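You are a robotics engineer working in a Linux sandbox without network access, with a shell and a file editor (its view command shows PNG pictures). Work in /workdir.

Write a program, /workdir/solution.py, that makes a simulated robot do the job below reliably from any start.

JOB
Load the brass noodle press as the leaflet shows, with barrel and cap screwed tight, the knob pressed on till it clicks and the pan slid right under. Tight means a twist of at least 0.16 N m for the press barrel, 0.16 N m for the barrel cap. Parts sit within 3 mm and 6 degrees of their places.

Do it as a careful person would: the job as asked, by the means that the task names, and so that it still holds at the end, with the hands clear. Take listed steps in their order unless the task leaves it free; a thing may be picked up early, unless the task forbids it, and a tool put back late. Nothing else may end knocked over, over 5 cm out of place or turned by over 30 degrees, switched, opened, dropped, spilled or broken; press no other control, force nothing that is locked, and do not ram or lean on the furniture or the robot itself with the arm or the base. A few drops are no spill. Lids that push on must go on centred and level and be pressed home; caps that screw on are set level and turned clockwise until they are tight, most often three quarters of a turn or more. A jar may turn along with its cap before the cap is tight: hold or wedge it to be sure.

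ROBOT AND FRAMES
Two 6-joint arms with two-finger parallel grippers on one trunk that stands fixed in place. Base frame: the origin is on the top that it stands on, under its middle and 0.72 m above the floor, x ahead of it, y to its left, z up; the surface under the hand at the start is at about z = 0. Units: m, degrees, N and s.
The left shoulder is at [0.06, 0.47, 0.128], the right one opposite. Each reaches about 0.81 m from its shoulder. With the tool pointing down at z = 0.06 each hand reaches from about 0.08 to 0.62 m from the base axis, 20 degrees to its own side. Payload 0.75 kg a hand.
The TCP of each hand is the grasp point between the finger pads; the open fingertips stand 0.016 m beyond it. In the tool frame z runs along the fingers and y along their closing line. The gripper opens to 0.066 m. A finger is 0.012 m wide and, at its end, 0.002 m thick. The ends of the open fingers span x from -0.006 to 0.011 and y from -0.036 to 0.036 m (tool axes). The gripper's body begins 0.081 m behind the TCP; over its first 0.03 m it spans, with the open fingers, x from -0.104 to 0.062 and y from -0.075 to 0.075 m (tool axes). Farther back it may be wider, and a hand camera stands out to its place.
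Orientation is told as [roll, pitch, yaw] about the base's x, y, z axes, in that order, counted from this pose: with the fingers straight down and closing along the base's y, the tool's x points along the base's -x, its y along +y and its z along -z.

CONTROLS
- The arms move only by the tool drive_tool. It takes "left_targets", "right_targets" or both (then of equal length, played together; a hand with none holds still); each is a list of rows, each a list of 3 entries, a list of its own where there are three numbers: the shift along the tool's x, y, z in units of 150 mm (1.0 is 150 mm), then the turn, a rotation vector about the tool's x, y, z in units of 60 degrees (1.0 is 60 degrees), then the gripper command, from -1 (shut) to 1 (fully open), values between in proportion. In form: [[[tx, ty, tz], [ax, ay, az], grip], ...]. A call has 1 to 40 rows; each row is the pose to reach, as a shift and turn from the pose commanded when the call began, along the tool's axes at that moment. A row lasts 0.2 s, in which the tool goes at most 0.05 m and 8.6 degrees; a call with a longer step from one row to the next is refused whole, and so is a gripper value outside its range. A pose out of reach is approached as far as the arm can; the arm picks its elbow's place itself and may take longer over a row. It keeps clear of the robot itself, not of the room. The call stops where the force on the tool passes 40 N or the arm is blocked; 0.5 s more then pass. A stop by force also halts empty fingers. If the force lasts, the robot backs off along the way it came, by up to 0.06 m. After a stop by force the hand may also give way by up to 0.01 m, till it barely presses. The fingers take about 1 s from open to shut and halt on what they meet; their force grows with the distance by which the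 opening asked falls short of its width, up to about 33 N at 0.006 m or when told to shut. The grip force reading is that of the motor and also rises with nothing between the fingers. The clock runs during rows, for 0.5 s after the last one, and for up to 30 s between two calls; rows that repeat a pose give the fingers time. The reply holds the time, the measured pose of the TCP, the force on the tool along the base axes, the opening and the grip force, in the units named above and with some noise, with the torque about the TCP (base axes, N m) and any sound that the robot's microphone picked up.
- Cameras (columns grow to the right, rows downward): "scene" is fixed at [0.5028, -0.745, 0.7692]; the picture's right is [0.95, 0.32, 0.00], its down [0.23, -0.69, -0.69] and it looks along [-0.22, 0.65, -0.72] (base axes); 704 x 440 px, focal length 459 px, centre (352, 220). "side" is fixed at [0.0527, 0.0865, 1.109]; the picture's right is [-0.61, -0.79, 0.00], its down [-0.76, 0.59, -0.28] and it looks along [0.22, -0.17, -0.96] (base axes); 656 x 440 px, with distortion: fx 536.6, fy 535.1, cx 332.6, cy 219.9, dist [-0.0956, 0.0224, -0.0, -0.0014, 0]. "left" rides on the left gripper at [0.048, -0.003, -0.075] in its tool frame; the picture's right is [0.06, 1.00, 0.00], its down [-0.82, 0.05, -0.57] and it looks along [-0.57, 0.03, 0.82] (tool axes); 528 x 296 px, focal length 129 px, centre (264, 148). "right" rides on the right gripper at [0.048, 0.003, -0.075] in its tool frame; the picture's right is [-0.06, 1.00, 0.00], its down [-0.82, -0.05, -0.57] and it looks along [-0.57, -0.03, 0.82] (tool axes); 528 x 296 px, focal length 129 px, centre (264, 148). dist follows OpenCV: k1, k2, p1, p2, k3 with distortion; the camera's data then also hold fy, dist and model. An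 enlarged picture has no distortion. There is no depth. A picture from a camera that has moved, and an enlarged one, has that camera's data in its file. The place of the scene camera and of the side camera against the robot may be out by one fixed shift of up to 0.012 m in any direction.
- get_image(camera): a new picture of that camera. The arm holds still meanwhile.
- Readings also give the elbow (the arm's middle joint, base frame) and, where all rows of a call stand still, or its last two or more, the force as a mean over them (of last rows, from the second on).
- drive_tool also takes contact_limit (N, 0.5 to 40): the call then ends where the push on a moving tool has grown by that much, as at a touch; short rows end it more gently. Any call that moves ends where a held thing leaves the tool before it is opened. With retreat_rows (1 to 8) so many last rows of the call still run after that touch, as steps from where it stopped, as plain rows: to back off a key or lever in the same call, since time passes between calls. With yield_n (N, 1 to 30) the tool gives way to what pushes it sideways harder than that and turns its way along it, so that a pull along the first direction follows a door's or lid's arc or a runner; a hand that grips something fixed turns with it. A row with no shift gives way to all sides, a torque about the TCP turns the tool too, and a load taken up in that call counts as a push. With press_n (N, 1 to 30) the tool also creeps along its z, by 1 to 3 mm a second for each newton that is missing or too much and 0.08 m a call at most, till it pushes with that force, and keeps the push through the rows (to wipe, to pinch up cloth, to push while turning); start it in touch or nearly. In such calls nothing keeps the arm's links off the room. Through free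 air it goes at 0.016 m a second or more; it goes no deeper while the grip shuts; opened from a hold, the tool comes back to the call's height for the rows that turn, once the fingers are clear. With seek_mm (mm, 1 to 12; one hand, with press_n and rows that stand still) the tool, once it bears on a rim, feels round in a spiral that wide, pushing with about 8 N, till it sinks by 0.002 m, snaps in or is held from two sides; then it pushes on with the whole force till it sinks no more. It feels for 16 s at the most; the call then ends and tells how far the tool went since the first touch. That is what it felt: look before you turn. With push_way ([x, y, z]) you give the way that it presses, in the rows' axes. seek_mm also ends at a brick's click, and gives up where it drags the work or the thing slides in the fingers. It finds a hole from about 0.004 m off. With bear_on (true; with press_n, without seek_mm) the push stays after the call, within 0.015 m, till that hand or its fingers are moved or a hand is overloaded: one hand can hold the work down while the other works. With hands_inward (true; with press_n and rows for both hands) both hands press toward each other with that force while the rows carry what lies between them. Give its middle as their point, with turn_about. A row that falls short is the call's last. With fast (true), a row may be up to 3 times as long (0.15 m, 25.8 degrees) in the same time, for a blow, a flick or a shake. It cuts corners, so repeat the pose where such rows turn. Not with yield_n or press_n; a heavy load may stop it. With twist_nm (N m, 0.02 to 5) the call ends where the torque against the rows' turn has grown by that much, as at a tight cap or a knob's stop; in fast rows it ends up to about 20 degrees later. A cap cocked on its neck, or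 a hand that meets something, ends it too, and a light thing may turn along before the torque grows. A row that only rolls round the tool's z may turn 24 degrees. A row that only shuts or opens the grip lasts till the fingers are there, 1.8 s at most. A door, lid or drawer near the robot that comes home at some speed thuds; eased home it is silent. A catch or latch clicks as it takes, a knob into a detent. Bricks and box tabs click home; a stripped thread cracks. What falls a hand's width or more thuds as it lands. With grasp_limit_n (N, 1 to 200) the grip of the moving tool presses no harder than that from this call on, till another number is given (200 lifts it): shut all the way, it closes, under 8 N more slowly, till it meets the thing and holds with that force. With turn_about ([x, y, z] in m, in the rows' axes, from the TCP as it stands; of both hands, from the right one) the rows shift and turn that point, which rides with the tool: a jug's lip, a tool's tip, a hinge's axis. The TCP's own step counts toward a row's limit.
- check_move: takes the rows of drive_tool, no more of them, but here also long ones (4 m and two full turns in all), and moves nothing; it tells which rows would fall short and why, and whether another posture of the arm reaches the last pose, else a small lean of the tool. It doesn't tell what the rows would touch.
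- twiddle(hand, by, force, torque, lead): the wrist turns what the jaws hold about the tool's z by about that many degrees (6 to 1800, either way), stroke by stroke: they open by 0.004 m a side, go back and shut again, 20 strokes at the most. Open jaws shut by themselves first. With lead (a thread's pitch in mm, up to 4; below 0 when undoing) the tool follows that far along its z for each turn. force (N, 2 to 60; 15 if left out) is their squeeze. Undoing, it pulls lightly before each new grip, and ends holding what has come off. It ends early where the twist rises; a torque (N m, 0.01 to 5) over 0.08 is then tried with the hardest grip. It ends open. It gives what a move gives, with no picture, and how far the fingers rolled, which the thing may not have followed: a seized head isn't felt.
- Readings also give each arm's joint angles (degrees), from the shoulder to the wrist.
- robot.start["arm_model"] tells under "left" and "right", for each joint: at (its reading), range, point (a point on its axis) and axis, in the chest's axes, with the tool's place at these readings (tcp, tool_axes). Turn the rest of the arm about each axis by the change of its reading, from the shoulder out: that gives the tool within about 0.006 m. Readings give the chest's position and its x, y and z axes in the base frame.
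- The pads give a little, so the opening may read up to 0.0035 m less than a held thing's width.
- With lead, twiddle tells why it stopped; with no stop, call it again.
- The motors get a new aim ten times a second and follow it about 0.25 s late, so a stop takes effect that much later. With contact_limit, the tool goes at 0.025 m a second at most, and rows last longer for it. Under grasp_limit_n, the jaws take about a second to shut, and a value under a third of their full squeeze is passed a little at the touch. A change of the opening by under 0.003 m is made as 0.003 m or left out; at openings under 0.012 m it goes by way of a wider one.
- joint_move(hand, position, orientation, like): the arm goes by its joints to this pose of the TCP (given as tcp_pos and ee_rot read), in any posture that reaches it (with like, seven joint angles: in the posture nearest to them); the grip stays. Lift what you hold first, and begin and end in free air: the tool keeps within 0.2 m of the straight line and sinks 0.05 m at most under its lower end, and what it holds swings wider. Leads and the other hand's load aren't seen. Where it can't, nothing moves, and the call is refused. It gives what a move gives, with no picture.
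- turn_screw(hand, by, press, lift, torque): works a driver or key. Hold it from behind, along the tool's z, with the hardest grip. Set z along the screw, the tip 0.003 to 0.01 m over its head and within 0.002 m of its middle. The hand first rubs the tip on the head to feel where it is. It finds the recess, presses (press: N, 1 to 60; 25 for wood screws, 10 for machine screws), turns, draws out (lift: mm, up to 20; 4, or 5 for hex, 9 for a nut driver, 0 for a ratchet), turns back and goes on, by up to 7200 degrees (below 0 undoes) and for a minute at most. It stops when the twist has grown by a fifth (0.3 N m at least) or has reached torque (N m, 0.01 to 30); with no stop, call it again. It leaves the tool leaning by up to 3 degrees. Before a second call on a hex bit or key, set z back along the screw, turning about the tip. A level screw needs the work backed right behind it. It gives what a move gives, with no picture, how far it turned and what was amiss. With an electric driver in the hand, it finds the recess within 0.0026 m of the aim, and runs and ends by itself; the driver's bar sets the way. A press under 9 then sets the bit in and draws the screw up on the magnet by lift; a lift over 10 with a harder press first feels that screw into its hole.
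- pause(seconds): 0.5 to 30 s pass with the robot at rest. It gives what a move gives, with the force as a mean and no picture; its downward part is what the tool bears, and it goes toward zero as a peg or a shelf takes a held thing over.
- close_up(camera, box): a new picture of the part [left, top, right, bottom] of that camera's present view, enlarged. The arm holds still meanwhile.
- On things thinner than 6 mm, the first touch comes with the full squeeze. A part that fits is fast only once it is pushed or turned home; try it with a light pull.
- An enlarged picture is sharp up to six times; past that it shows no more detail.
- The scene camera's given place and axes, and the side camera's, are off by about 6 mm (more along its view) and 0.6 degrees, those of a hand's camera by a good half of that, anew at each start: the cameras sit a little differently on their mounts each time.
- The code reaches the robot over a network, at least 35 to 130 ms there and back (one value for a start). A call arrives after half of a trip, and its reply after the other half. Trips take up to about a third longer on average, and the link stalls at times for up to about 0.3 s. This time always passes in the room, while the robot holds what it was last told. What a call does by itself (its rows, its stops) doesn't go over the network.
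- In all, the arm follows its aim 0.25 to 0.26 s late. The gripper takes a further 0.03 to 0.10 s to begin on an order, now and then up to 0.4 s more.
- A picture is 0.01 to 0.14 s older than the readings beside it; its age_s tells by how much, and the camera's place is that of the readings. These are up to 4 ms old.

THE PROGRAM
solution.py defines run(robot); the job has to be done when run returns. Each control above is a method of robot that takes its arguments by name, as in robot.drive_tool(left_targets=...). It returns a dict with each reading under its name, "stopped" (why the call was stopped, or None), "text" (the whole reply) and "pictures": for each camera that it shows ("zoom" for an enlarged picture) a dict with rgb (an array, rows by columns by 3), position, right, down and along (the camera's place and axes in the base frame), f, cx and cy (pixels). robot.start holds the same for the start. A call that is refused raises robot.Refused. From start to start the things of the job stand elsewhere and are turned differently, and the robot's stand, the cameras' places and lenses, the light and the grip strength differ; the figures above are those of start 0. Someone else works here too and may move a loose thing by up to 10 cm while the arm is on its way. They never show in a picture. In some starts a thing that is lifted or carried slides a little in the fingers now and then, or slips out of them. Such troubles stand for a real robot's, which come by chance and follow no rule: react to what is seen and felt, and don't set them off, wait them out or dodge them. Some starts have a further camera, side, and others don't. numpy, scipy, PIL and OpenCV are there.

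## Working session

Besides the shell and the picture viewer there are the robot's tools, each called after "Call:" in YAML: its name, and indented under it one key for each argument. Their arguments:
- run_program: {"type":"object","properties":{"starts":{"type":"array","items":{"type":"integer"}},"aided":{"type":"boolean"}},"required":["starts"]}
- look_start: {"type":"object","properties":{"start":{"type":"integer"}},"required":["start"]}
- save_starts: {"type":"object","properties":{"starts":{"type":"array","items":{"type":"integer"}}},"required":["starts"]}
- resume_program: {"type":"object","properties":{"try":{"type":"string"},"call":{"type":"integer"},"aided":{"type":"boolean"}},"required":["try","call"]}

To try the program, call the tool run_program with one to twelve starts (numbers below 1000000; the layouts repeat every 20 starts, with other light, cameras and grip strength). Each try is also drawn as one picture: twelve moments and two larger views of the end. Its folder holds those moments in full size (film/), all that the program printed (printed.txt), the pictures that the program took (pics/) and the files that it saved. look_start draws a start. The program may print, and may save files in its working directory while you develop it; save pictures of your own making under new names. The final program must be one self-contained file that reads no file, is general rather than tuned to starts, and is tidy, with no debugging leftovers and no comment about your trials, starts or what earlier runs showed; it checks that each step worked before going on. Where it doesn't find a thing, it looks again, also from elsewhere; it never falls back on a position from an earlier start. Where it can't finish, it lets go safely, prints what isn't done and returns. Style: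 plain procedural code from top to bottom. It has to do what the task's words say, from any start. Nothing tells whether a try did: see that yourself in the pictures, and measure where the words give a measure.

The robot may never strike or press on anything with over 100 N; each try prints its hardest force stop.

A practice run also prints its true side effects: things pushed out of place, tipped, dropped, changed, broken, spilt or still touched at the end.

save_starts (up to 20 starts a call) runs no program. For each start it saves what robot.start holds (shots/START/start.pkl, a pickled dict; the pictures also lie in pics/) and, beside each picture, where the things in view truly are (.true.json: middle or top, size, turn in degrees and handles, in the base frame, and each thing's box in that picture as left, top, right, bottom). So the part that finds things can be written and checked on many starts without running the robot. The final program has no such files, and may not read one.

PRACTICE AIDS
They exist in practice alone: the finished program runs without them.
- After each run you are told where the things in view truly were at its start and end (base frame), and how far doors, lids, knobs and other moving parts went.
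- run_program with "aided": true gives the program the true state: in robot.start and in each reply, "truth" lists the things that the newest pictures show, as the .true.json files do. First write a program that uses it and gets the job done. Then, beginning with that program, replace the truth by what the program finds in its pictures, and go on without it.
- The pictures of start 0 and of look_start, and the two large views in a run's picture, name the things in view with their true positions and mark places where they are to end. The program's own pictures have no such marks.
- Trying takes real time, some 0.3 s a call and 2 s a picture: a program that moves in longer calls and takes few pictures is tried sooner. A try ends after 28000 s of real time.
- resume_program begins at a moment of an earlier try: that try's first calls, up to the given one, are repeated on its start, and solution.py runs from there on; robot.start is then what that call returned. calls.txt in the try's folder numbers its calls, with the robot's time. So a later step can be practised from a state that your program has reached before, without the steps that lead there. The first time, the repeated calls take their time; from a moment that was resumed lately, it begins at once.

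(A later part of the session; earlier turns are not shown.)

View /workdir/runs/053_start76/film.png

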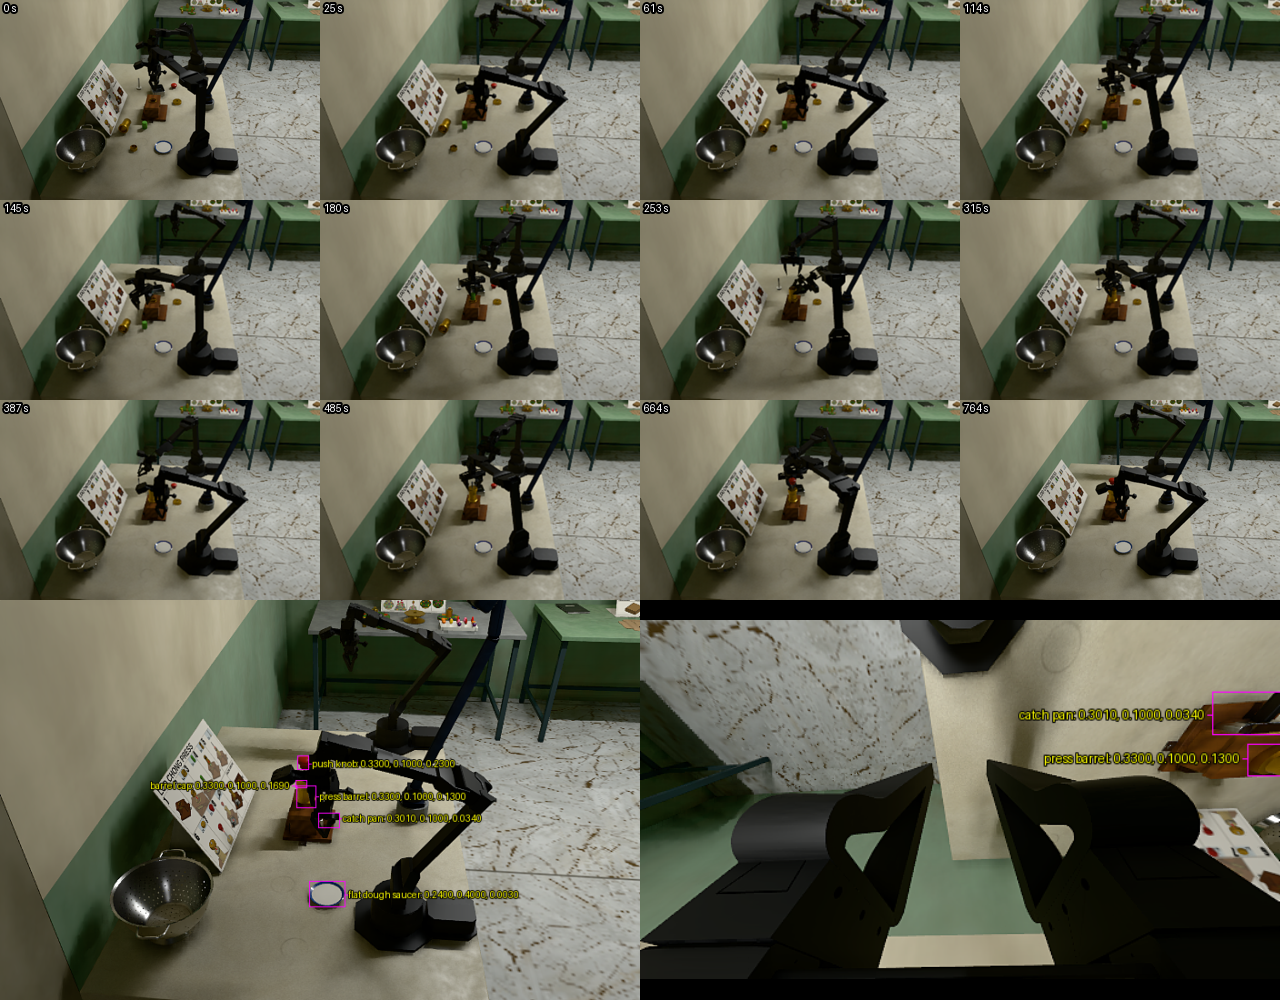

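```bash
cd /workdir && cat build.sh && wc -l src/*.py && cat src/1_geom.py src/2_shapes.py
```

```text
#!/bin/bash
# usage: build.sh            final program
#        build.sh dev/x.py   with development hooks
cd /workdir
if [ $# -eq 0 ]; then cat src/*.py > solution.py; else cat src/*.py dev/hooks.py "$@" > solution.py; fi
python3 -m py_compile solution.py && python3 -m pyflakes solution.py 2>/dev/null | head
   100 src/1_geom.py
   128 src/2_shapes.py
   296 src/3_vision.py
   252 src/4_arm.py
   158 src/5_room.py
   206 src/6_look.py
   224 src/7_find.py
   269 src/8_handle.py
   439 src/9_job.py
  2072 total
"""Loads the brass noodle press in the leaflet's order: die cup, dough, barrel,
piston, cap, knob, pan.

Everything is found by fitting the outlines of small 3D models to the pictures.
The stand is fixed to the table, so its outline also tells where each hand
truly is. Poses are 4 x 4 matrices in the base frame; lengths are in metres
(model shapes in millimetres) and angles in radians.
"""
from functools import lru_cache

import cv2
import numpy as np
from scipy.optimize import least_squares
from scipy.spatial.transform import Rotation

MM = 0.001
DEG = np.pi / 180
X, Y, Z = range(3)
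SPINS = np.arange(0, 360, 15) * DEG


# ---------------------------------------------------------------- poses

def norm(v):
    return np.linalg.norm(v, axis=-1)


def unit(v):
    return v / np.maximum(norm(v), 1e-12)[..., None]


def ramp(value, zero, one):
    return np.clip((value - zero) / (one - zero), 0, 1)


def shift(x, y, z):
    x, y, z = np.broadcast_arrays(x, y, z)
    pose = np.tile(np.eye(4), x.shape + (1, 1))
    pose[..., :3, 3] = np.stack([x, y, z], -1)
    return pose


def turn(axis, angle):
    i, j = (axis + 1) % 3, (axis + 2) % 3
    pose = np.tile(np.eye(4), np.shape(angle) + (1, 1))
    pose[..., i, i] = pose[..., j, j] = np.cos(angle)
    pose[..., j, i] = np.sin(angle)
    pose[..., i, j] = -np.sin(angle)
    return pose


def from_vector(vector):
    """The pose made of a shift and a rotation vector."""
    pose = shift(*vector[:3])
    pose[:3, :3] = Rotation.from_rotvec(vector[3:]).as_matrix()
    return pose


def to_vector(pose):
    return np.r_[pose[:3, 3], Rotation.from_matrix(pose[:3, :3]).as_rotvec()]


def inv(pose):
    return np.linalg.inv(pose)


def apply(pose, points):
    points = np.asarray(points, float)
    if pose.ndim == 2:
        return points @ pose[:3, :3].T + pose[:3, 3]
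    return points @ np.swapaxes(pose[..., :3, :3], -1, -2) + pose[..., None, :3, 3]


def lean_of(pose):
    """The angle between a pose's z axis and the vertical."""
    return np.arccos(np.clip(pose[..., 2, 2], -1, 1))


def heading_of(pose):
    return np.arctan2(pose[..., 1, 0], pose[..., 0, 0])


def levelled(pose):
    """The pose stood upright by the shortest turn about its origin."""
    axis = np.cross(pose[:3, Z], [0, 0, 1.0])
    out = from_vector(np.r_[0, 0, 0, unit(axis) * lean_of(pose)]) @ pose
    out[:3, 3] = pose[:3, 3]
    return out


def raised(pose, height):
    return shift(0, 0, height) @ pose


DOWN = turn(Y, np.pi)


def hand_pose(x, y, z, heading=0.0, tilt=0.0):
    """Fingers down, then swung by tilt toward the heading."""
    return shift(x, y, z) @ turn(Z, heading) @ turn(Y, -tilt) @ DOWN


# ---------------------------------------------------------------- models

WOOD, BRASS, GREEN, RED, WHITE, SHADED, STEEL, BLACK, ROBOT = range(9)


def loft(rings, paint):
    """A skin of four-sided faces over rings of points, from the bottom up. Each band may have its own paint."""
    points = np.array(rings, float) * MM
    ahead = np.roll(points, -1, 1)
    faces = np.stack([points[:-1], ahead[:-1], ahead[1:], points[1:]], 2).reshape(-1, 4, 3)
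    index = np.arange(len(faces)).reshape(len(points) - 1, -1)
    first = 0 if np.allclose(points[0], points[-1]) else 1
    edges = np.concatenate([np.stack([points[first:-1], ahead[first:-1]], 2).reshape(-1, 2, 3),
                            faces[:, [0, 3]]])
    sides = np.concatenate([np.stack([np.roll(index, 1, 0)[first:], index[first:]], 2).reshape(-1, 2),
                            np.stack([index, np.roll(index, 1, 1)], 2).reshape(-1, 2)])
    normals = unit(np.cross(faces[:, 2] - faces[:, 0], faces[:, 3] - faces[:, 1]))
    sharp = np.sum(normals[sides[:, 0]] * normals[sides[:, 1]], 1) < 0.75
    return dict(faces=faces, normals=normals, paint=(0 * index + np.reshape(paint, (-1, 1))).ravel(),
                edges=edges, sides=sides, sharp=sharp)


def lathe(profile, paint, facets=40):
    """A round body from (radius, height) pairs."""
    angle = np.arange(facets) * 2 * np.pi / facets
    circle = np.c_[np.cos(angle), np.sin(angle)] * (1 + (np.pi / facets) ** 2 / 3)
    return loft([np.c_[r * circle, np.full(facets, z)] for r, z in profile], paint)


def oblong(xs, ys, z, radius=0.0, inset=0.0):
    """A ring of points round a rectangle whose corners have the given radius."""
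    steps = np.linspace(0, np.pi / 2, 4) if radius else np.array([np.pi / 4])
    corners = [(xs[1] - radius, ys[1] - radius), (xs[0] + radius, ys[1] - radius),
               (xs[0] + radius, ys[0] + radius), (xs[1] - radius, ys[0] + radius)]
    return np.array([(x + (radius - inset) * np.cos(a), y + (radius - inset) * np.sin(a), z)
                     for k, (x, y) in enumerate(corners) for a in steps + k * np.pi / 2])


def solid(rings, paint):
    """A loft with both ends closed."""
    ends = [np.tile(np.mean(ring, 0), (len(ring), 1)) for ring in (rings[0], rings[-1])]
    return loft([ends[0], *rings, ends[1]], paint)


def block(xs, ys, zs, paint, radius=0.0):
    """A box, its edges rounded by the given radius."""
    bevel = np.array([(0, 0.99), (0.29, 0.29), (1, 0)] if radius else [(0, 0)]) * radius
    levels = [(zs[0] + rise, inset) for rise, inset in bevel]
    levels += [(zs[1] - rise, inset) for rise, inset in bevel[::-1]]
    return solid([oblong(xs, ys, z, radius, inset) for z, inset in levels], paint)


def join(*bodies):
    first = np.cumsum([0] + [len(body["faces"]) for body in bodies])
    whole = {key: np.concatenate([body[key] for body in bodies]) for key in bodies[0]}
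    whole["sides"] = np.concatenate([body["sides"] + n for body, n in zip(bodies, first)])
    return whole


def moved(body, pose):
    return dict(body, faces=apply(pose, body["faces"]), edges=apply(pose, body["edges"]),
                normals=body["normals"] @ pose[:3, :3].T)


# Sections of a finger in the tool frame: z, x from, x to, thickness.
FINGER = np.array([(-70, -20, 29, 26), (-46, -14, 29, 24), (-38, -12, 22, 22),
                   (-25, -8.7, 16, 18.8), (15.3, -2.1, 7.5, 1.9)])


def fingers(opening, sections=FINGER, paint=ROBOT):
    gap = opening / MM / 2
    return join(*[solid([oblong((x0, x1), sorted((side * gap, side * (gap + thick))), z)
                         for z, x0, x1, thick in sections], paint) for side in (1, -1)])


# Each thing's origin is in the middle of its foot. The pan goes into the stand along +x.
SHAPES = {
    "stand": join(
        block((-42, 42), (-70, 70), (74, 90), WOOD),
        block((-85, 62), (-78, 78), (0, 14), WOOD, 2),
        block((-40, 40), (46, 63.6), (12, 76), WOOD, 2),
        block((-40, 40), (-63.6, -46), (12, 76), WOOD, 2),
        block((46.5, 58.5), (-46, 46), (12, 34), WOOD, 2),
        lathe([(20.1, 90), (23.5, 90), (23.5, 96.5), (23, 97), (20.6, 97), (20.1, 96.5), (20.1, 90)], BRASS)),
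    "die cup": lathe([(0, 0), (18.4, 0), (19, 0.6), (19, 16.3), (18.3, 17), (17.3, 17),
                      (17.3, 2), (0, 2)], BRASS),
    "dough": lathe([(0, 0), (12.6, 0), (15, 2.4), (15, 42.4), (12.6, 44.8), (0, 44.8)], GREEN),
    "barrel": lathe([(24.7, 0), (27.4, 0), (28.1, 0.7), (28.1, 13.7), (27.4, 14.4), (22.9, 14.4),
                     (22.9, 79), (21.9, 80), (21, 80), (20.5, 8), (24.7, 8), (24.7, 0)], BRASS),
    "piston": join(lathe([(0, 0), (18.5, 0), (18.9, 0.4), (18.9, 10.7), (0, 10.7)], [SHADED] * 3 + [WHITE]),
                   lathe([(0, 9), (4.9, 9), (4.9, 86.5), (3.4, 88), (0, 88)], STEEL, 20)),
    "cap": lathe([(5.6, 11.5), (24, 11.5), (24, 0), (27.8, 0), (27.8, 14.4), (25.8, 16.4),
                  (5.6, 16.4), (5.6, 11.5)], BRASS),
    "knob": lathe([(0, 0), (14, 0), (12, 12.2), (20.2, 16.2), (21, 17.2), (21, 25.8), (20.2, 26.9),
                   (15.6, 30.6), (14, 31), (0, 31)], RED),
    "pan": join(solid([oblong((-50, 50), (-43, 43), z, 9, inset)
                       for z, inset in [(0, 1), (1, 0), (40, 0), (40, 1.6), (2, 1.6)]], STEEL),
                block((-98.5, -50), (-6, 6), (18.5, 37.5), BLACK)),
    "leaflet": block((0, 3), (-210, 210), (0, 305), WHITE),
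    "saucer": lathe([(0, 0), (40, 0), (42, 5), (41, 6), (0, 6)], WHITE),
    "colander": lathe([(0, 0), (55, 0), (50, 18), (76, 40), (98, 75), (112, 122), (118, 125), (110, 125),
                       (96, 75), (74, 42), (48, 20), (0, 20)], STEEL, 28),
}

# The holes in a cup's closed end: their radius, the heights of the end's two faces, and (radius, count) of each circle.
HOLES = {"die cup": (2, (0, 2), [(0, 1), (6.5, 6), (12.5, 10)]), "cap": (5.6, (11.5, 16.4), [(0, 1)])}

# The leans (degrees) at which a thing can rest on the table, the likeliest first.
LEANS = {"die cup": (0, 90, 180), "dough": (0, 90), "barrel": (94.6, 0, 180), "piston": (0, 100.5),
         "cap": (0, 90, 180), "knob": (0, 90, 67, 180), "pan": (0,), "leaflet": (30,), "saucer": (0,), "colander": (0,)}


def middle_of(name):
    points = SHAPES[name]["faces"].reshape(-1, 3)
    return np.array([0, 0, points[:, Z].max() / 2])


def end_for_end(name, pose):
    """A part's pose with its two ends swapped."""
    return pose @ shift(*2 * middle_of(name)) @ DOWN


def at_rest(name, place, lean, heading=0.0, floor=0.0):
    """The pose of a thing resting on a level floor with its middle over a place."""
    pose = shift(*place[:2], 0) @ turn(Z, heading) @ turn(Y, lean * DEG) @ shift(*-middle_of(name))
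    return raised(pose, floor - apply(pose, SHAPES[name]["faces"])[..., Z].min())
```

```bash
cd /workdir && cat src/3_vision.py src/4_arm.py
```

```text
# ---------------------------------------------------------------- pictures

def told_pose(picture):
    """The camera's pose as the picture tells it: x right, y down, z along."""
    pose = shift(*picture["position"])
    left, _, right = np.linalg.svd(np.c_[picture["right"], picture["down"], picture["along"]])
    pose[:3, :3] = left @ right
    return pose


def view_of(picture, pose, cast_of_camera, covers=()):
    """A picture made ready for fitting. Covers are (body, pose) pairs in front of the scene."""
    rgb = cv2.GaussianBlur(picture["rgb"].astype(np.float32), (0, 0), 0.7) * cast_of_camera
    return dict(pose=pose, f=picture["f"], centre=np.array([picture["cx"], picture["cy"]]),
                size=np.array(rgb.shape[1::-1]), rgb=rgb, covers=list(covers), maps={})


def pixels(view, points):
    """Pixels of points given in the camera's frame."""
    return view["centre"] + view["f"] * points[..., :2] / np.maximum(points[..., 2:], 1e-3)


def project(view, points):
    return pixels(view, apply(inv(view["pose"]), points))


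def rays(view, spots):
    return np.concatenate([(spots - view["centre"]) / view["f"], np.ones(spots.shape[:-1] + (1,))], -1)


def at_height(view, spot, height):
    """Where the ray through a pixel comes down to the given height."""
    eye, way = view["pose"][:3, 3], view["pose"][:3, :3] @ rays(view, np.asarray(spot, float))
    return eye + way * (height - eye[Z]) / min(way[Z], -1e-3)


def sample(image, spots):
    spots = (spots - 0.5).astype(np.float32)
    return cv2.remap(image, spots[..., 0], spots[..., 1], cv2.INTER_LINEAR, borderMode=cv2.BORDER_REPLICATE)


def colour_cast(picture):
    """Gains that give the table top its usual beige in this camera."""
    view = view_of(picture, told_pose(picture), np.float32(1))
    grid = np.stack(np.meshgrid(np.linspace(0.05, 0.4, 36), np.linspace(-0.4, 0.4, 81), [0.0]), -1)
    spots = project(view, grid.reshape(-1, 3))
    colours = sample(view["rgb"], spots[np.all((spots > 0) & (spots < view["size"]), 1)][None])[0]
    colours = colours[colours[:, 1] >= np.percentile(colours[:, 1], 60)]
    ratios = np.median(colours / colours[:, 1:2], 0)
    return np.clip(np.array([1.055, 1, 0.825]) / ratios, 0.85, 1.18).astype(np.float32)


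def paint_map(view, paint):
    """For each pixel, from 0 to 1, how much it looks like the given paint."""
    if not view["maps"]:
        logs = np.log(view["rgb"] + 20)
        red, yellow, light = logs[..., 0] - logs[..., 1], logs[..., 1] - logs[..., 2], logs[..., 1]
        table = (ramp(abs(red - 0.05), 0.12, 0.06) * ramp(abs(yellow - 0.2), 0.25, 0.12)
                 * ramp(light, 4.2, 4.7)).astype(np.float32) + 1e-4

        def around(image):
            small = [cv2.GaussianBlur(cv2.resize(layer, None, fx=0.125, fy=0.125, interpolation=cv2.INTER_AREA),
                                      (0, 0), 5) for layer in (image * table, table)]
            return cv2.resize(small[0] / small[1], tuple(map(int, view["size"])))

        warmth = cv2.GaussianBlur(red + yellow, (0, 0), 0.8)
        paler, lighter = around(warmth) - warmth, light - around(light)
        maps = {
            WOOD: ramp(red, 0.15, 0.26) * ramp(red, 0.85, 0.72) * ramp(yellow - 2.8 * red, 0.15, -0.1),
            BRASS: ramp(yellow + 0.5 * np.clip(lighter, -0.5, 0.2), 0.3, 0.6) * ramp(red, 0.09, 0.17)
            * ramp(yellow - 2.4 * red, -0.1, 0.2),
            GREEN: ramp(red, -0.12, -0.28) * ramp(yellow, 0.2, 0.4),
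            RED: ramp(red - 0.3 * yellow, 0.1, 0.6),
            WHITE: ramp(paler + 0.15 * np.clip(lighter, -0.3, 0.2), 0.02, 0.08) * ramp(lighter, -0.6, -0.25),
            STEEL: np.maximum(ramp(paler, 0.02, 0.08), ramp(lighter, -0.15, -0.6)),
            BLACK: ramp(lighter, -0.55, -0.95) * ramp(abs(red - 0.04), 0.22, 0.14),
        }
        maps[SHADED] = 1 - maps[WHITE]
        view["maps"] = {key: value.astype(np.float32) for key, value in maps.items()}
    return view["maps"][paint]


# ---------------------------------------------------------------- outlines

def cast(body, ways):
    """Depth and face (or -1) that rays from the origin meet first."""
    height = np.sum(body["normals"] * body["faces"][:, 0], 1)
    front = np.flatnonzero(height < 0)
    walls = np.cross(body["faces"][front], np.roll(body["faces"][front], -1, 1)).astype(np.float32)
    inside = np.ones((len(ways), len(front)), bool)
    for k in range(4):
        inside &= ways.astype(np.float32) @ walls[:, k].T <= 1e-12
    ray, face = np.nonzero(inside)
    face = front[face]
    depths = height[face] / np.minimum(np.sum(ways[ray] * body["normals"][face], 1), -1e-9)
    order = np.argsort(-depths)
    depth, met = np.full(len(ways), np.inf), np.full(len(ways), -1)
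    depth[ray[order]], met[ray[order]] = depths[order], face[order]
    return depth, met


def outline(view, body, pose, others=()):
    """Points along the body's visible edges, with their outward normals in the picture."""
    into = inv(view["pose"])
    seen = moved(body, into @ pose)
    facing = np.sum(seen["normals"] * seen["faces"][:, 0], 1) < 0
    first, second = facing[seen["sides"]].T
    use = ((first != second) | (first & second & seen["sharp"])) & (seen["edges"][..., Z].min(1) > 0.012)
    edges, faces = seen["edges"][use], np.where(first, *seen["sides"].T)[use]
    ends = pixels(view, edges)
    lengths = np.minimum(norm(ends[:, 1] - ends[:, 0]), 900)
    step = np.clip(lengths.sum() / 400, 2, 6)
    along = np.arange(step / 2, lengths.sum() - 1e-6, step)
    k = np.searchsorted(np.cumsum(lengths), along)
    points = edges[k, 1] - (edges[k, 1] - edges[k, 0]) * ((np.cumsum(lengths)[k] - along) / lengths[k])[:, None]
    spots = pixels(view, points)
    normals = unit(ends[k, 1] - ends[k, 0]) @ np.array([[0, 1], [-1, 0]])
    inward = pixels(view, points + 1e-4 * unit(seen["faces"][faces[k]].mean(1) - points)) - spots
    normals *= np.where(np.sum(inward * normals, 1) > 0, -1, 1)[:, None]
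    within = np.all((spots > 3) & (spots < view["size"] - 3), 1)
    points, spots, normals = points[within], spots[within], normals[within]
    scene = join(seen, *[moved(other, into @ place) for other, place in [*others, *view["covers"]]])
    depth, met = cast(scene, rays(view, np.concatenate([spots + side * normals for side in (0.05, -1.5, 2.5)])))
    depth, met = depth.reshape(3, -1), met.reshape(3, -1)
    paint = np.where(met < 0, -1, scene["paint"][met])
    clear = ((depth[0] > points[:, Z] - 0.0007) & (depth[2] > points[:, Z] - 0.004)
             & (met[1] >= 0) & (met[1] < len(facing)))
    return dict(points=apply(inv(into @ pose), points[clear]), spots=spots[clear], normals=normals[clear],
                inner=paint[1][clear], border=(paint[1] != paint[2])[clear])


def find_edges(view, line, reach):
    """For each outline point, the offset (pixels) and strength of the likeliest edge near it."""
    step = 0.5 if reach < 12 else 1.0
    side = int(3 / step)
    offsets = step * np.arange(-int(reach / step) - side - 1, int(reach / step) + side + 2)
    spots = line["spots"][:, None] + line["normals"][:, None] * offsets[:, None]
    across = line["normals"][:, None] @ np.array([[0, 1], [-1, 0]])
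    colour = sum(sample(view["rgb"], spots + k * across) for k in (-1.3, 0, 1.3)) / 3
    slope = norm(np.gradient(colour, step, axis=1)) / np.sqrt(colour.mean(2) + 20)
    likeness = np.zeros(slope.shape)
    for paint in np.unique(line["inner"]):
        likeness[line["inner"] == paint] = sample(paint_map(view, paint), spots[line["inner"] == paint])
    total = np.cumsum(likeness, 1)
    i = np.arange(side + 1, len(offsets) - side - 1)
    drop = (total[:, i - 1] - total[:, i - 1 - side] - total[:, i + side] + total[:, i]) / side
    faint = np.isin(line["inner"], (WHITE, SHADED, STEEL))[:, None]
    worth = np.where(line["border"][:, None], np.clip(1.5 * drop, 0.3 * faint, 1), 0.4 if reach < 5 else 0)
    strength = worth * np.minimum(np.sqrt(slope[:, i]), 2) * ramp(slope[:, i], 0.1, 0.4)
    strength *= (slope[:, i] >= slope[:, i - 1]) & (slope[:, i] > slope[:, i + 1])
    best = np.argmax(strength * np.exp(-0.5 * (offsets[i] / reach) ** 2), 1)
    row, k = np.arange(len(best)), i[best]
    before, peak, after = slope[row, k - 1], slope[row, k], slope[row, k + 1]
    between = np.clip(0.5 * (before - after) / np.minimum(before - 2 * peak + after, -1e-6), -1, 1)
    return offsets[k] + step * between, np.minimum(strength[row, best], 1)


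def fit(views, body, pose, spread, reach, others=(), pivot=None):
    """Moves a body from the given pose until its outline lies on the pictures' edges.

    Spread is how far the pose may be off (three shifts and three turns, in the frame
    of the pivot) and reach how far from its edges the outline may begin. The result's
    score is the share of the outline that found an edge.
    """
    middle = apply(pose, body["faces"].mean((0, 1)))
    pivot = shift(*middle) if pivot is None else pivot
    frame, axes = shift(*pivot[:3, 3]), np.kron(np.eye(2), pivot[:3, :3])
    prior, change = axes @ np.diag(np.asarray(spread, float) ** -2) @ axes.T, np.zeros(6)
    scales = [view["f"] / norm(middle - view["pose"][:3, 3]) for view in views]
    stages = int(max(np.log(reach * max(scales) / 2.5), 0) / np.log(1.5)) + 3
    place, known, agree = pose, prior, np.zeros(0)
    for stage in range(stages):
        marks = []
        for view, scale in zip(views, scales):
            line = outline(view, body, place, others)
            if len(line["spots"]) >= 8:
                width = float(np.clip(reach * scale / 1.5 ** max(stage - 1, 0), 2.5, 60))
                marks.append((view, line, width, *find_edges(view, line, width)))
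        if not marks:
            return dict(pose=pose, score=0.0, count=0, known=prior)
        for _ in range(3):
            known, pull, agree = prior.copy(), -prior @ change, []
            for view, line, width, offset, strength in marks:
                points = apply(place, line["points"])
                near = apply(inv(view["pose"]), points)
                miss = offset + np.sum((line["spots"] - pixels(view, near)) * line["normals"], 1)
                way = np.c_[line["normals"], -np.sum(line["normals"] * near[:, :2], 1) / near[:, Z]]
                way = way * view["f"] / near[:, 2:] @ view["pose"][:3, :3].T
                slopes = np.c_[way, np.cross(points - frame[:3, 3] - change[:3], way)]
                weight = strength / (1 + (miss / (0.3 * width)) ** 2) / (0.6 * width) ** 2
                known += slopes.T @ (slopes * weight[:, None])
                pull += slopes.T @ (weight * miss)
                agree.append((ramp(abs(miss), 2.0, 0.8) * ramp(strength, 0.05, 0.3))[line["border"]])
            change += np.linalg.solve(known, pull)
            place = frame @ from_vector(change) @ inv(frame) @ pose
    agree = np.concatenate(agree)
    return dict(pose=place, score=agree.sum() / (len(agree) + 5), count=len(agree), known=known)


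def holes_seen(view, name, pose):
    """The share of the rims of a cup's holes that lie on edges of the view, at the best spin of the cup."""
    radius, faces, circles = HOLES[name]
    into = inv(view["pose"]) @ pose
    height = faces[int(inv(into)[Z, 3] > faces[0] * MM)]
    holes = np.concatenate([turn(Z, np.arange(count) * 2 * np.pi / count) @ shift(ring * MM, 0, height * MM)
                            for ring, count in circles])
    rims = (holes[:, None] @ turn(Z, SPINS) @ shift(radius * MM, 0, 0)).reshape(-1, 4, 4)
    rims = into @ turn(Z, np.arange(0, 180, 4) * DEG)[:, None] @ rims
    points = rims[..., :3, 3]
    depth = cast(moved(SHAPES[name], into), (points / points[..., 2:]).reshape(-1, 3))[0].reshape(points.shape[:2])
    light = np.log(view["rgb"] + 20)
    across, along = [norm(sample(light, pixels(view, points + step)) - sample(light, pixels(view, points - step)))
                     for step in (0.0006 * rims[..., :3, X], 0.0006 * rims[..., :3, Y])]
    return np.mean((depth > points[..., Z] - 0.001) * (across - along) / (across + along + 0.1), 1).max()


def right_way_round(views, name, pose):
    """A part's pose, turned end for end if the views clearly show its holes at the other end."""
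    if name not in HOLES:
        return pose
    own, other = [max(holes_seen(view, name, end) for view in views) for end in (pose, end_for_end(name, pose))]
    return end_for_end(name, pose) if other > own + 0.13 else pose


def silhouette(view, body, pose, paint=None):
    """A mask of the pixels that the body, or its faces of one paint, would cover."""
    mask = np.zeros(view["size"][::-1], np.uint8)
    faces = apply(inv(view["pose"]) @ pose, body["faces"].reshape(-1, 3)).reshape(-1, 4, 3)
    use = (faces[..., Z].min(1) > 0.005) & (paint is None or body["paint"] == paint)
    for corners in np.clip(pixels(view, faces[use]) - 0.5, -4000, 4000):
        cv2.fillConvexPoly(mask, np.round(corners * 8).astype(np.int32), 1, shift=3)
    return mask


def open_part(view, others):
    """A mask of the pixels that neither the covers nor the other bodies take up."""
    taken = np.zeros(view["size"][::-1], np.uint8)
    for body, pose in [*view["covers"], *others]:
        taken |= silhouette(view, body, pose)
    return 1 - cv2.dilate(taken, np.ones((3, 3), np.uint8))


def paint_match(view, body, pose, reach, usable):
    """Compares the body's silhouette with the picture's paints, for each shift within reach.

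    Returns the matches (1 at best), the pixel to which each takes the body's
    middle, and the share of the silhouette that is in plain view.
    """
    centre, size = apply(pose, body["faces"].mean((0, 1))), norm(np.ptp(body["faces"], axis=(0, 1)))
    depth = max(apply(inv(view["pose"]), centre)[Z], 0.02)
    spot, zoom = project(view, centre), min(44 * depth / (size * view["f"]), 2)
    margin = int(np.clip(reach * view["f"] * zoom / depth, 1, 50))
    patch = dict(view, f=view["f"] * zoom, centre=(view["centre"] - spot) * zoom + 50, size=np.array([100, 100]))
    grid = np.stack(np.meshgrid(*[np.arange(-margin, 100 + margin) - 49.5] * 2), -1) / zoom + spot
    seen = sample(usable, grid) * np.all((grid > 0) & (grid < view["size"]), -1)
    if not seen.any():
        return np.zeros((1, 1)), spot[None, None], 0.0
    paints = np.setdiff1d(body["paint"], SHADED)
    shapes = [silhouette(patch, body, pose, paint) for paint in paints]
    maps = [sample(paint_map(view, paint), grid) for paint in paints]
    whole = silhouette(patch, body, pose)
    halo = cv2.dilate(whole, np.ones((7, 7), np.uint8)) - whole
    pairs = [*zip(maps, shapes), (1 - np.max(maps, 0), halo)]
    matches = sum(cv2.matchTemplate(np.float32(seen * (2 * image - 1)), np.float32(shape), cv2.TM_CCORR)
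                  for image, shape in pairs) / (sum(shape.sum() for _, shape in pairs) + 1)
    share = np.sum(seen[margin:-margin, margin:-margin] * whole) / (whole.sum() + 1)
    return matches, grid[50:-49, 50:-49] - 0.5 / zoom, share


def slide(view, body, pose, reach, usable):
    """Shifts a body over the table to its best match with the picture's paints."""
    for step in (reach, reach / 3):
        matches, spots, _ = paint_match(view, body, pose, step, usable)
        best, centre = np.unravel_index(np.argmax(matches), matches.shape), apply(pose, body["faces"].mean((0, 1)))
        if matches[best] > 0:
            pose = shift(*(at_height(view, spots[best], centre[Z]) - centre)) @ pose
    return pose, float(matches[best])


def within_reach(places):
    return (places[..., X] > -0.06) & (places[..., X] < 0.75) & (abs(places[..., Y]) < 0.65)


def patches(view, paint, usable, height):
    """Place and width of each patch of a paint, were it at the given height."""
    mask = cv2.morphologyEx(np.uint8(paint_map(view, paint) * usable > 0.5), cv2.MORPH_OPEN, np.ones((3, 3), np.uint8))
    _, _, stats, centres = cv2.connectedComponentsWithStats(mask)
    found = []
    for area, centre in zip(stats[1:, cv2.CC_STAT_AREA], centres[1:] + 0.5):
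        place = at_height(view, centre, height)
        if within_reach(place):
            depth = apply(inv(view["pose"]), place)[Z]
            found.append((place, np.sqrt(area / norm(rays(view, centre))) * depth / view["f"]))
    return found


# ---------------------------------------------------------------- arms

SIDE = {"left": 1, "right": -1}
UPPER_ARM, FOREARM, HAND_LENGTH, ELBOW_KINK = 0.30594, 0.3, 0.1998, np.arctan2(0.06, 0.3)
LOWEST = np.array([-150, -90, 17, -150, 14, -170]) * DEG
HIGHEST = np.array([150, 62, 160, 150, 122, 170]) * DEG
FRICTION = np.array([0.16, 0.8, 0.5, 0.12, 0.24, 0.13]) * DEG
STIFFNESS = np.array([43, 265, 227, 10, 37, 10.4])
OPEN = 0.066
PAD = np.array([0.0027, 0, 0.009])


class Setback(Exception):
    """A step did not go as planned."""


def links(arm, joints):
    """The frames of forearm (at the elbow) and tool."""
    swing, shoulder, elbow, twist, bend, roll = np.moveaxis(joints, -1, 0)
    forearm = (shift(*arm["shoulder"]) @ turn(Z, swing) @ turn(Y, shoulder + ELBOW_KINK)
               @ shift(0, 0, UPPER_ARM) @ turn(Y, elbow - ELBOW_KINK))
    return forearm, (forearm @ shift(0, 0, FOREARM) @ turn(Z, twist) @ turn(Y, bend)
                     @ turn(Z, roll) @ shift(0, 0, HAND_LENGTH))


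def tool_at(arm, joints):
    return links(arm, joints)[1]


def joints_for(arm, tool):
    """The joint angles that give a tool pose; beyond reach, those of the stretched arm."""
    wrist = tool[..., :3, 3] - tool[..., :3, Z] * HAND_LENGTH - arm["shoulder"]
    swing = np.arctan2(wrist[..., Y], wrist[..., X])
    elbow = np.arccos(np.clip((norm(wrist) ** 2 - UPPER_ARM ** 2 - FOREARM ** 2) / (2 * UPPER_ARM * FOREARM), -1, 1))
    shoulder = (np.arctan2(norm(wrist[..., :2]), wrist[..., Z])
                - np.arctan2(FOREARM * np.sin(elbow), UPPER_ARM + FOREARM * np.cos(elbow)))
    rest = turn(Y, -shoulder - elbow) @ turn(Z, -swing) @ tool
    return np.stack([swing, shoulder - ELBOW_KINK, elbow + ELBOW_KINK, np.arctan2(rest[..., 1, 2], rest[..., 0, 2]),
                     lean_of(rest), np.arctan2(rest[..., 2, 1], -rest[..., 2, 0])], -1)


def slack(arm, joints):
    """How far the joints stay from the ends of their useful ranges; below 0 is out of reach."""
    read = joints - arm["offsets"]
    margin = np.minimum(read - LOWEST, HIGHEST - read)
    margin[..., 2] = np.minimum(margin[..., 2], joints[..., 2] - LOWEST[2])
    return margin.min(-1)


def read_pose(reply, hand):
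    angles = Rotation.from_euler("xyz", reply[hand + "_ee_rot"], degrees=True)
    return from_vector(np.r_[reply[hand + "_tcp_pos"], angles.as_rotvec()]) @ DOWN


def new_arm(robot, hand):
    start = robot.start
    shoulder = np.add(start["arm_model"][hand]["point"][1], start["chest position"])
    picture = start["pictures"][hand]
    arm = dict(robot=robot, hand=hand, shoulder=shoulder, offsets=np.zeros(6), mount=np.eye(4),
               camera=inv(read_pose(start, hand)) @ told_pose(picture), cast=colour_cast(picture),
               sightings=[], tips=None, way=np.zeros(6), drift=np.zeros(6), asked=OPEN, held=None, gripped=0.0,
               command=None)
    take_readings(arm, start)
    return arm


def take_readings(arm, reply):
    arm["read"] = joints_for(arm, read_pose(reply, arm["hand"]))
    arm["opening"], arm["force"] = reply[arm["hand"] + "_grip_width"], np.array(reply[arm["hand"] + "_ft_force"])


def true_joints(arm):
    return arm["read"] + arm["offsets"]


def true_tool(arm):
    return tool_at(arm, true_joints(arm))


def lead(arm, joints, way):
    """How far the command must lie beyond the joints, against gravity and friction."""
    forearm = -0.46 * DEG * np.sin(joints[1] + joints[2])
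    sag = np.array([0, forearm - 1.25 * DEG * np.sin(joints[1] + ELBOW_KINK), forearm, 0, 0, 0])
    return sag + arm["drift"] + FRICTION * way


def guess_command(arm):
    """After a call that set the command by itself, takes it to be what holds the arm here."""
    arm["way"] = np.zeros(6)
    arm["command"] = arm["read"] + lead(arm, arm["read"], arm["way"])


def reset_command(arm):
    """In free air, gives the arm a known command at the place where it is."""
    arm["drift"] = np.zeros(6)
    guess_command(arm)
    pose = tool_at(arm, arm["command"])
    angles = Rotation.from_matrix((pose @ DOWN)[:3, :3]).as_euler("xyz", degrees=True)
    take_readings(arm, arm["robot"].joint_move(hand=arm["hand"], position=pose[:3, 3].tolist(),
                                               orientation=angles.tolist()))


def has_lost(arm):
    return arm["held"] is not None and arm["opening"] < 0.6 * arm["gripped"]


def drive(arm, commands, **options):
    """Plays commanded joint angles, one row each, and returns the last reply."""
    for first in range(0, len(commands), 40):
        rows, part = [], commands[first:first + 40]
        for pose in inv(tool_at(arm, arm["command"])) @ tool_at(arm, np.array(part)):
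            vector = to_vector(pose)
            rows.append([(vector[:3] / 0.15).tolist(), (vector[3:] / (60 * DEG)).tolist(),
                         float(2 * arm["asked"] / OPEN - 1)])
        reply = arm["robot"].drive_tool(**{arm["hand"] + "_targets": rows}, **options)
        take_readings(arm, reply)
        arm["command"] = part[-1]
        # To keep clear of itself the robot cuts commands short; the joints then lag with no force to show for it.
        lag = abs(arm["command"] - arm["read"] - lead(arm, arm["read"], 0))[1:3].max()
        if reply["stopped"] or (norm(arm["force"]) < 9 and (lag > 2 * DEG or "out of reach" in reply["text"])):
            guess_command(arm)
        if reply["stopped"]:
            break
    if has_lost(arm):
        raise Setback(f"the {arm['held'][0]} slipped out of the fingers")
    return reply


def steps_between(arm, first, last, stride):
    """Joint angles from first (left out) to last, with the tool moving by stride at most."""
    count = 1
    while True:
        path = first + np.linspace(0, 1, count + 1)[:, None] * (last - first)
        poses = tool_at(arm, path)
        moves = np.array([to_vector(step) for step in inv(poses[:-1]) @ poses[1:]])
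        excess = max(norm(moves[:, :3]).max() / stride, norm(moves[:, 3:]).max() / (7.5 * DEG))
        if excess <= 1:
            return list(path[1:])
        count = max(count + 1, int(count * excess))


def follow(arm, path, stride=0.04, free=True, **options):
    """Moves through true joint angles. In free air it also learns how the joints trail."""
    commands, before, begin = [arm["command"]], arm["read"], arm["read"]
    for joints in np.array(path) - arm["offsets"]:
        moving = abs(joints - before) > 0.02 * DEG
        arm["way"] = np.where(moving, np.sign(joints - before), 0.5 * arm["way"])
        command = joints + lead(arm, joints, arm["way"])
        taut = before + lead(arm, before, arm["way"])
        if norm(joints - before) > 3 * DEG and norm(taut - commands[-1]) > 0.7 * DEG:
            commands += steps_between(arm, commands[-1], taut, 0.04)
        commands += steps_between(arm, commands[-1], command, stride if len(commands) > 1 else max(stride, 0.025))
        before = joints
    reply = drive(arm, commands[1:], **options)
    if reply["stopped"] and free:
        raise Setback(f"the {arm['hand']} arm was stopped: {reply['stopped']}")
    short = np.where(moving, joints - arm["read"], 0)
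    if free and abs(short).max() > 2 * DEG and norm(arm["force"]) < 9:
        guess_command(arm)
        reply = follow(arm, [path[-1]], stride, False)
    elif free:
        arm["drift"] = np.clip(arm["drift"] + 0.4 * short, -0.8 * DEG, 0.8 * DEG)
    return reply


def straight(arm, goal, begin=None):
    """True joint angles along the straight line from the tool's pose to the goal."""
    begin = true_tool(arm) if begin is None else begin
    vector = to_vector(inv(begin) @ goal)
    count = int(max(norm(vector[:3]) / 0.015, norm(vector[3:]) / (5 * DEG))) + 1
    return joints_for(arm, np.array([begin @ from_vector(vector * (k + 1) / count) for k in range(count)]))


def go_straight(arm, goal, stride=0.025, **options):
    return follow(arm, straight(arm, goal), stride, **options)


def steer(arm, move, point):
    """Shifts the command for a point of the tool. The wrist, which sticks least, makes the level part."""
    joints, tool = true_joints(arm), true_tool(arm)
    wrist = apply(tool, [0, 0, -HAND_LENGTH])
    lever = apply(tool, point) - wrist
    swing = np.array([-move[Y], move[X], 0]) / lever[Z]
    swung = shift(*wrist) @ from_vector(np.r_[0, 0, move[Z] - np.cross(swing, lever)[Z], swing]) @ shift(*-wrist) @ tool
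    step, before = joints_for(arm, swung) - joints, arm["way"]
    arm["way"] = np.where((abs(step) > 0.1 * DEG) & [0, 1, 1, 0, 0, 0] & (move[Z] < 0), np.sign(step), before)
    return drive(arm, [arm["command"] + step + 0.6 * FRICTION * (arm["way"] - before)])


def creep(arm, goal, point, gate=0.0, step=0.002, give=0.006):
    """Lowers a point of the tool in short steps to where the goal has it. Returns the height left.

    The point is kept on the goal's vertical, the more strictly the nearer it comes to the
    gate's height over the goal. The descent ends where the tool, bearing on something, falls
    behind by about give.
    """
    target, behind, waits = apply(goal, point), 0.0, 0
    while True:
        off = apply(true_tool(arm), point) - target
        if off[Z] < 0.0007 or behind > give * np.interp(arm["force"][Z], (4, 7, 18), (3, 1, 0)):
            return off[Z]
        astray = norm(off[:2]) > 0.0008 + 0.3 * abs(off[Z] - gate) and off[Z] > gate - 0.002 and waits < 4
        waits = waits + 1 if astray else 0
        down = 0.0 if astray else min(max(step, 0.3 * abs(off[Z] - gate)), 3 * step, max(off[Z], 0.0012))
        gain = 0.4 + 0.5 * ramp(norm(off[:2]), 0.0007, 0.002) if off[Z] > gate - 0.002 else 0.3
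        if steer(arm, np.r_[-gain * off[:2], -down], point)["stopped"]:
            raise Setback(f"the {arm['hand']} hand ran into something")
        behind = max(behind + down - (off[Z] + target[Z] - apply(true_tool(arm), point)[Z]), -0.002)


def make_up(arm, goal):
    """Adds to the command most of what the joints fall short of a pose."""
    short = joints_for(arm, goal) - true_joints(arm)
    drive(arm, steps_between(arm, arm["command"], arm["command"] + 0.75 * short, 0.02))


def close_in(arm, goal):
    """Goes to a pose in free air, as exactly as the joints allow."""
    go_straight(arm, goal, 0.012)
    for _ in range(4):
        if norm(true_tool(arm)[:3, 3] - goal[:3, 3]) > 0.0015:
            make_up(arm, goal)


def push(arm, joints, force):
    """Sets the command so far beyond true joint angles that the pads, if held there, push with a force."""
    pads = apply(tool_at(arm, joints + 1e-4 * np.eye(7, 6)), [PAD])[:, 0]
    command = joints - arm["offsets"] + lead(arm, joints, 0) + (pads[:6] - pads[6]) / 1e-4 @ force / STIFFNESS
    arm["way"] = np.zeros(6)
    return drive(arm, steps_between(arm, arm["command"], command, 0.02) + [command])


def relax(arm):
    """Takes back whatever the arm is pushing with."""
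    push(arm, true_joints(arm), np.zeros(3))


def roll(arm, angle):
    """Turns the last joint alone. Returns the twist that it then bears."""
    count = int(abs(angle) / (20 * DEG)) + 1
    reply = drive(arm, [arm["command"] + np.eye(6)[5] * angle * (k + 1) / count for k in range(count)])
    if reply["stopped"]:
        raise Setback(f"the {arm['hand']} wrist was stopped: {reply['stopped']}")
    return 0.5 * (reply[arm["hand"] + "_moment"][Z] + STIFFNESS[5] * (arm["command"] - arm["read"])[5])


def set_grip(arm, opening, force=200):
    """Opens or shuts the fingers with the arm at rest."""
    arm["asked"] = float(np.clip(opening, 0, OPEN))
    return drive(arm, [arm["command"]] * 2, grasp_limit_n=force)
```

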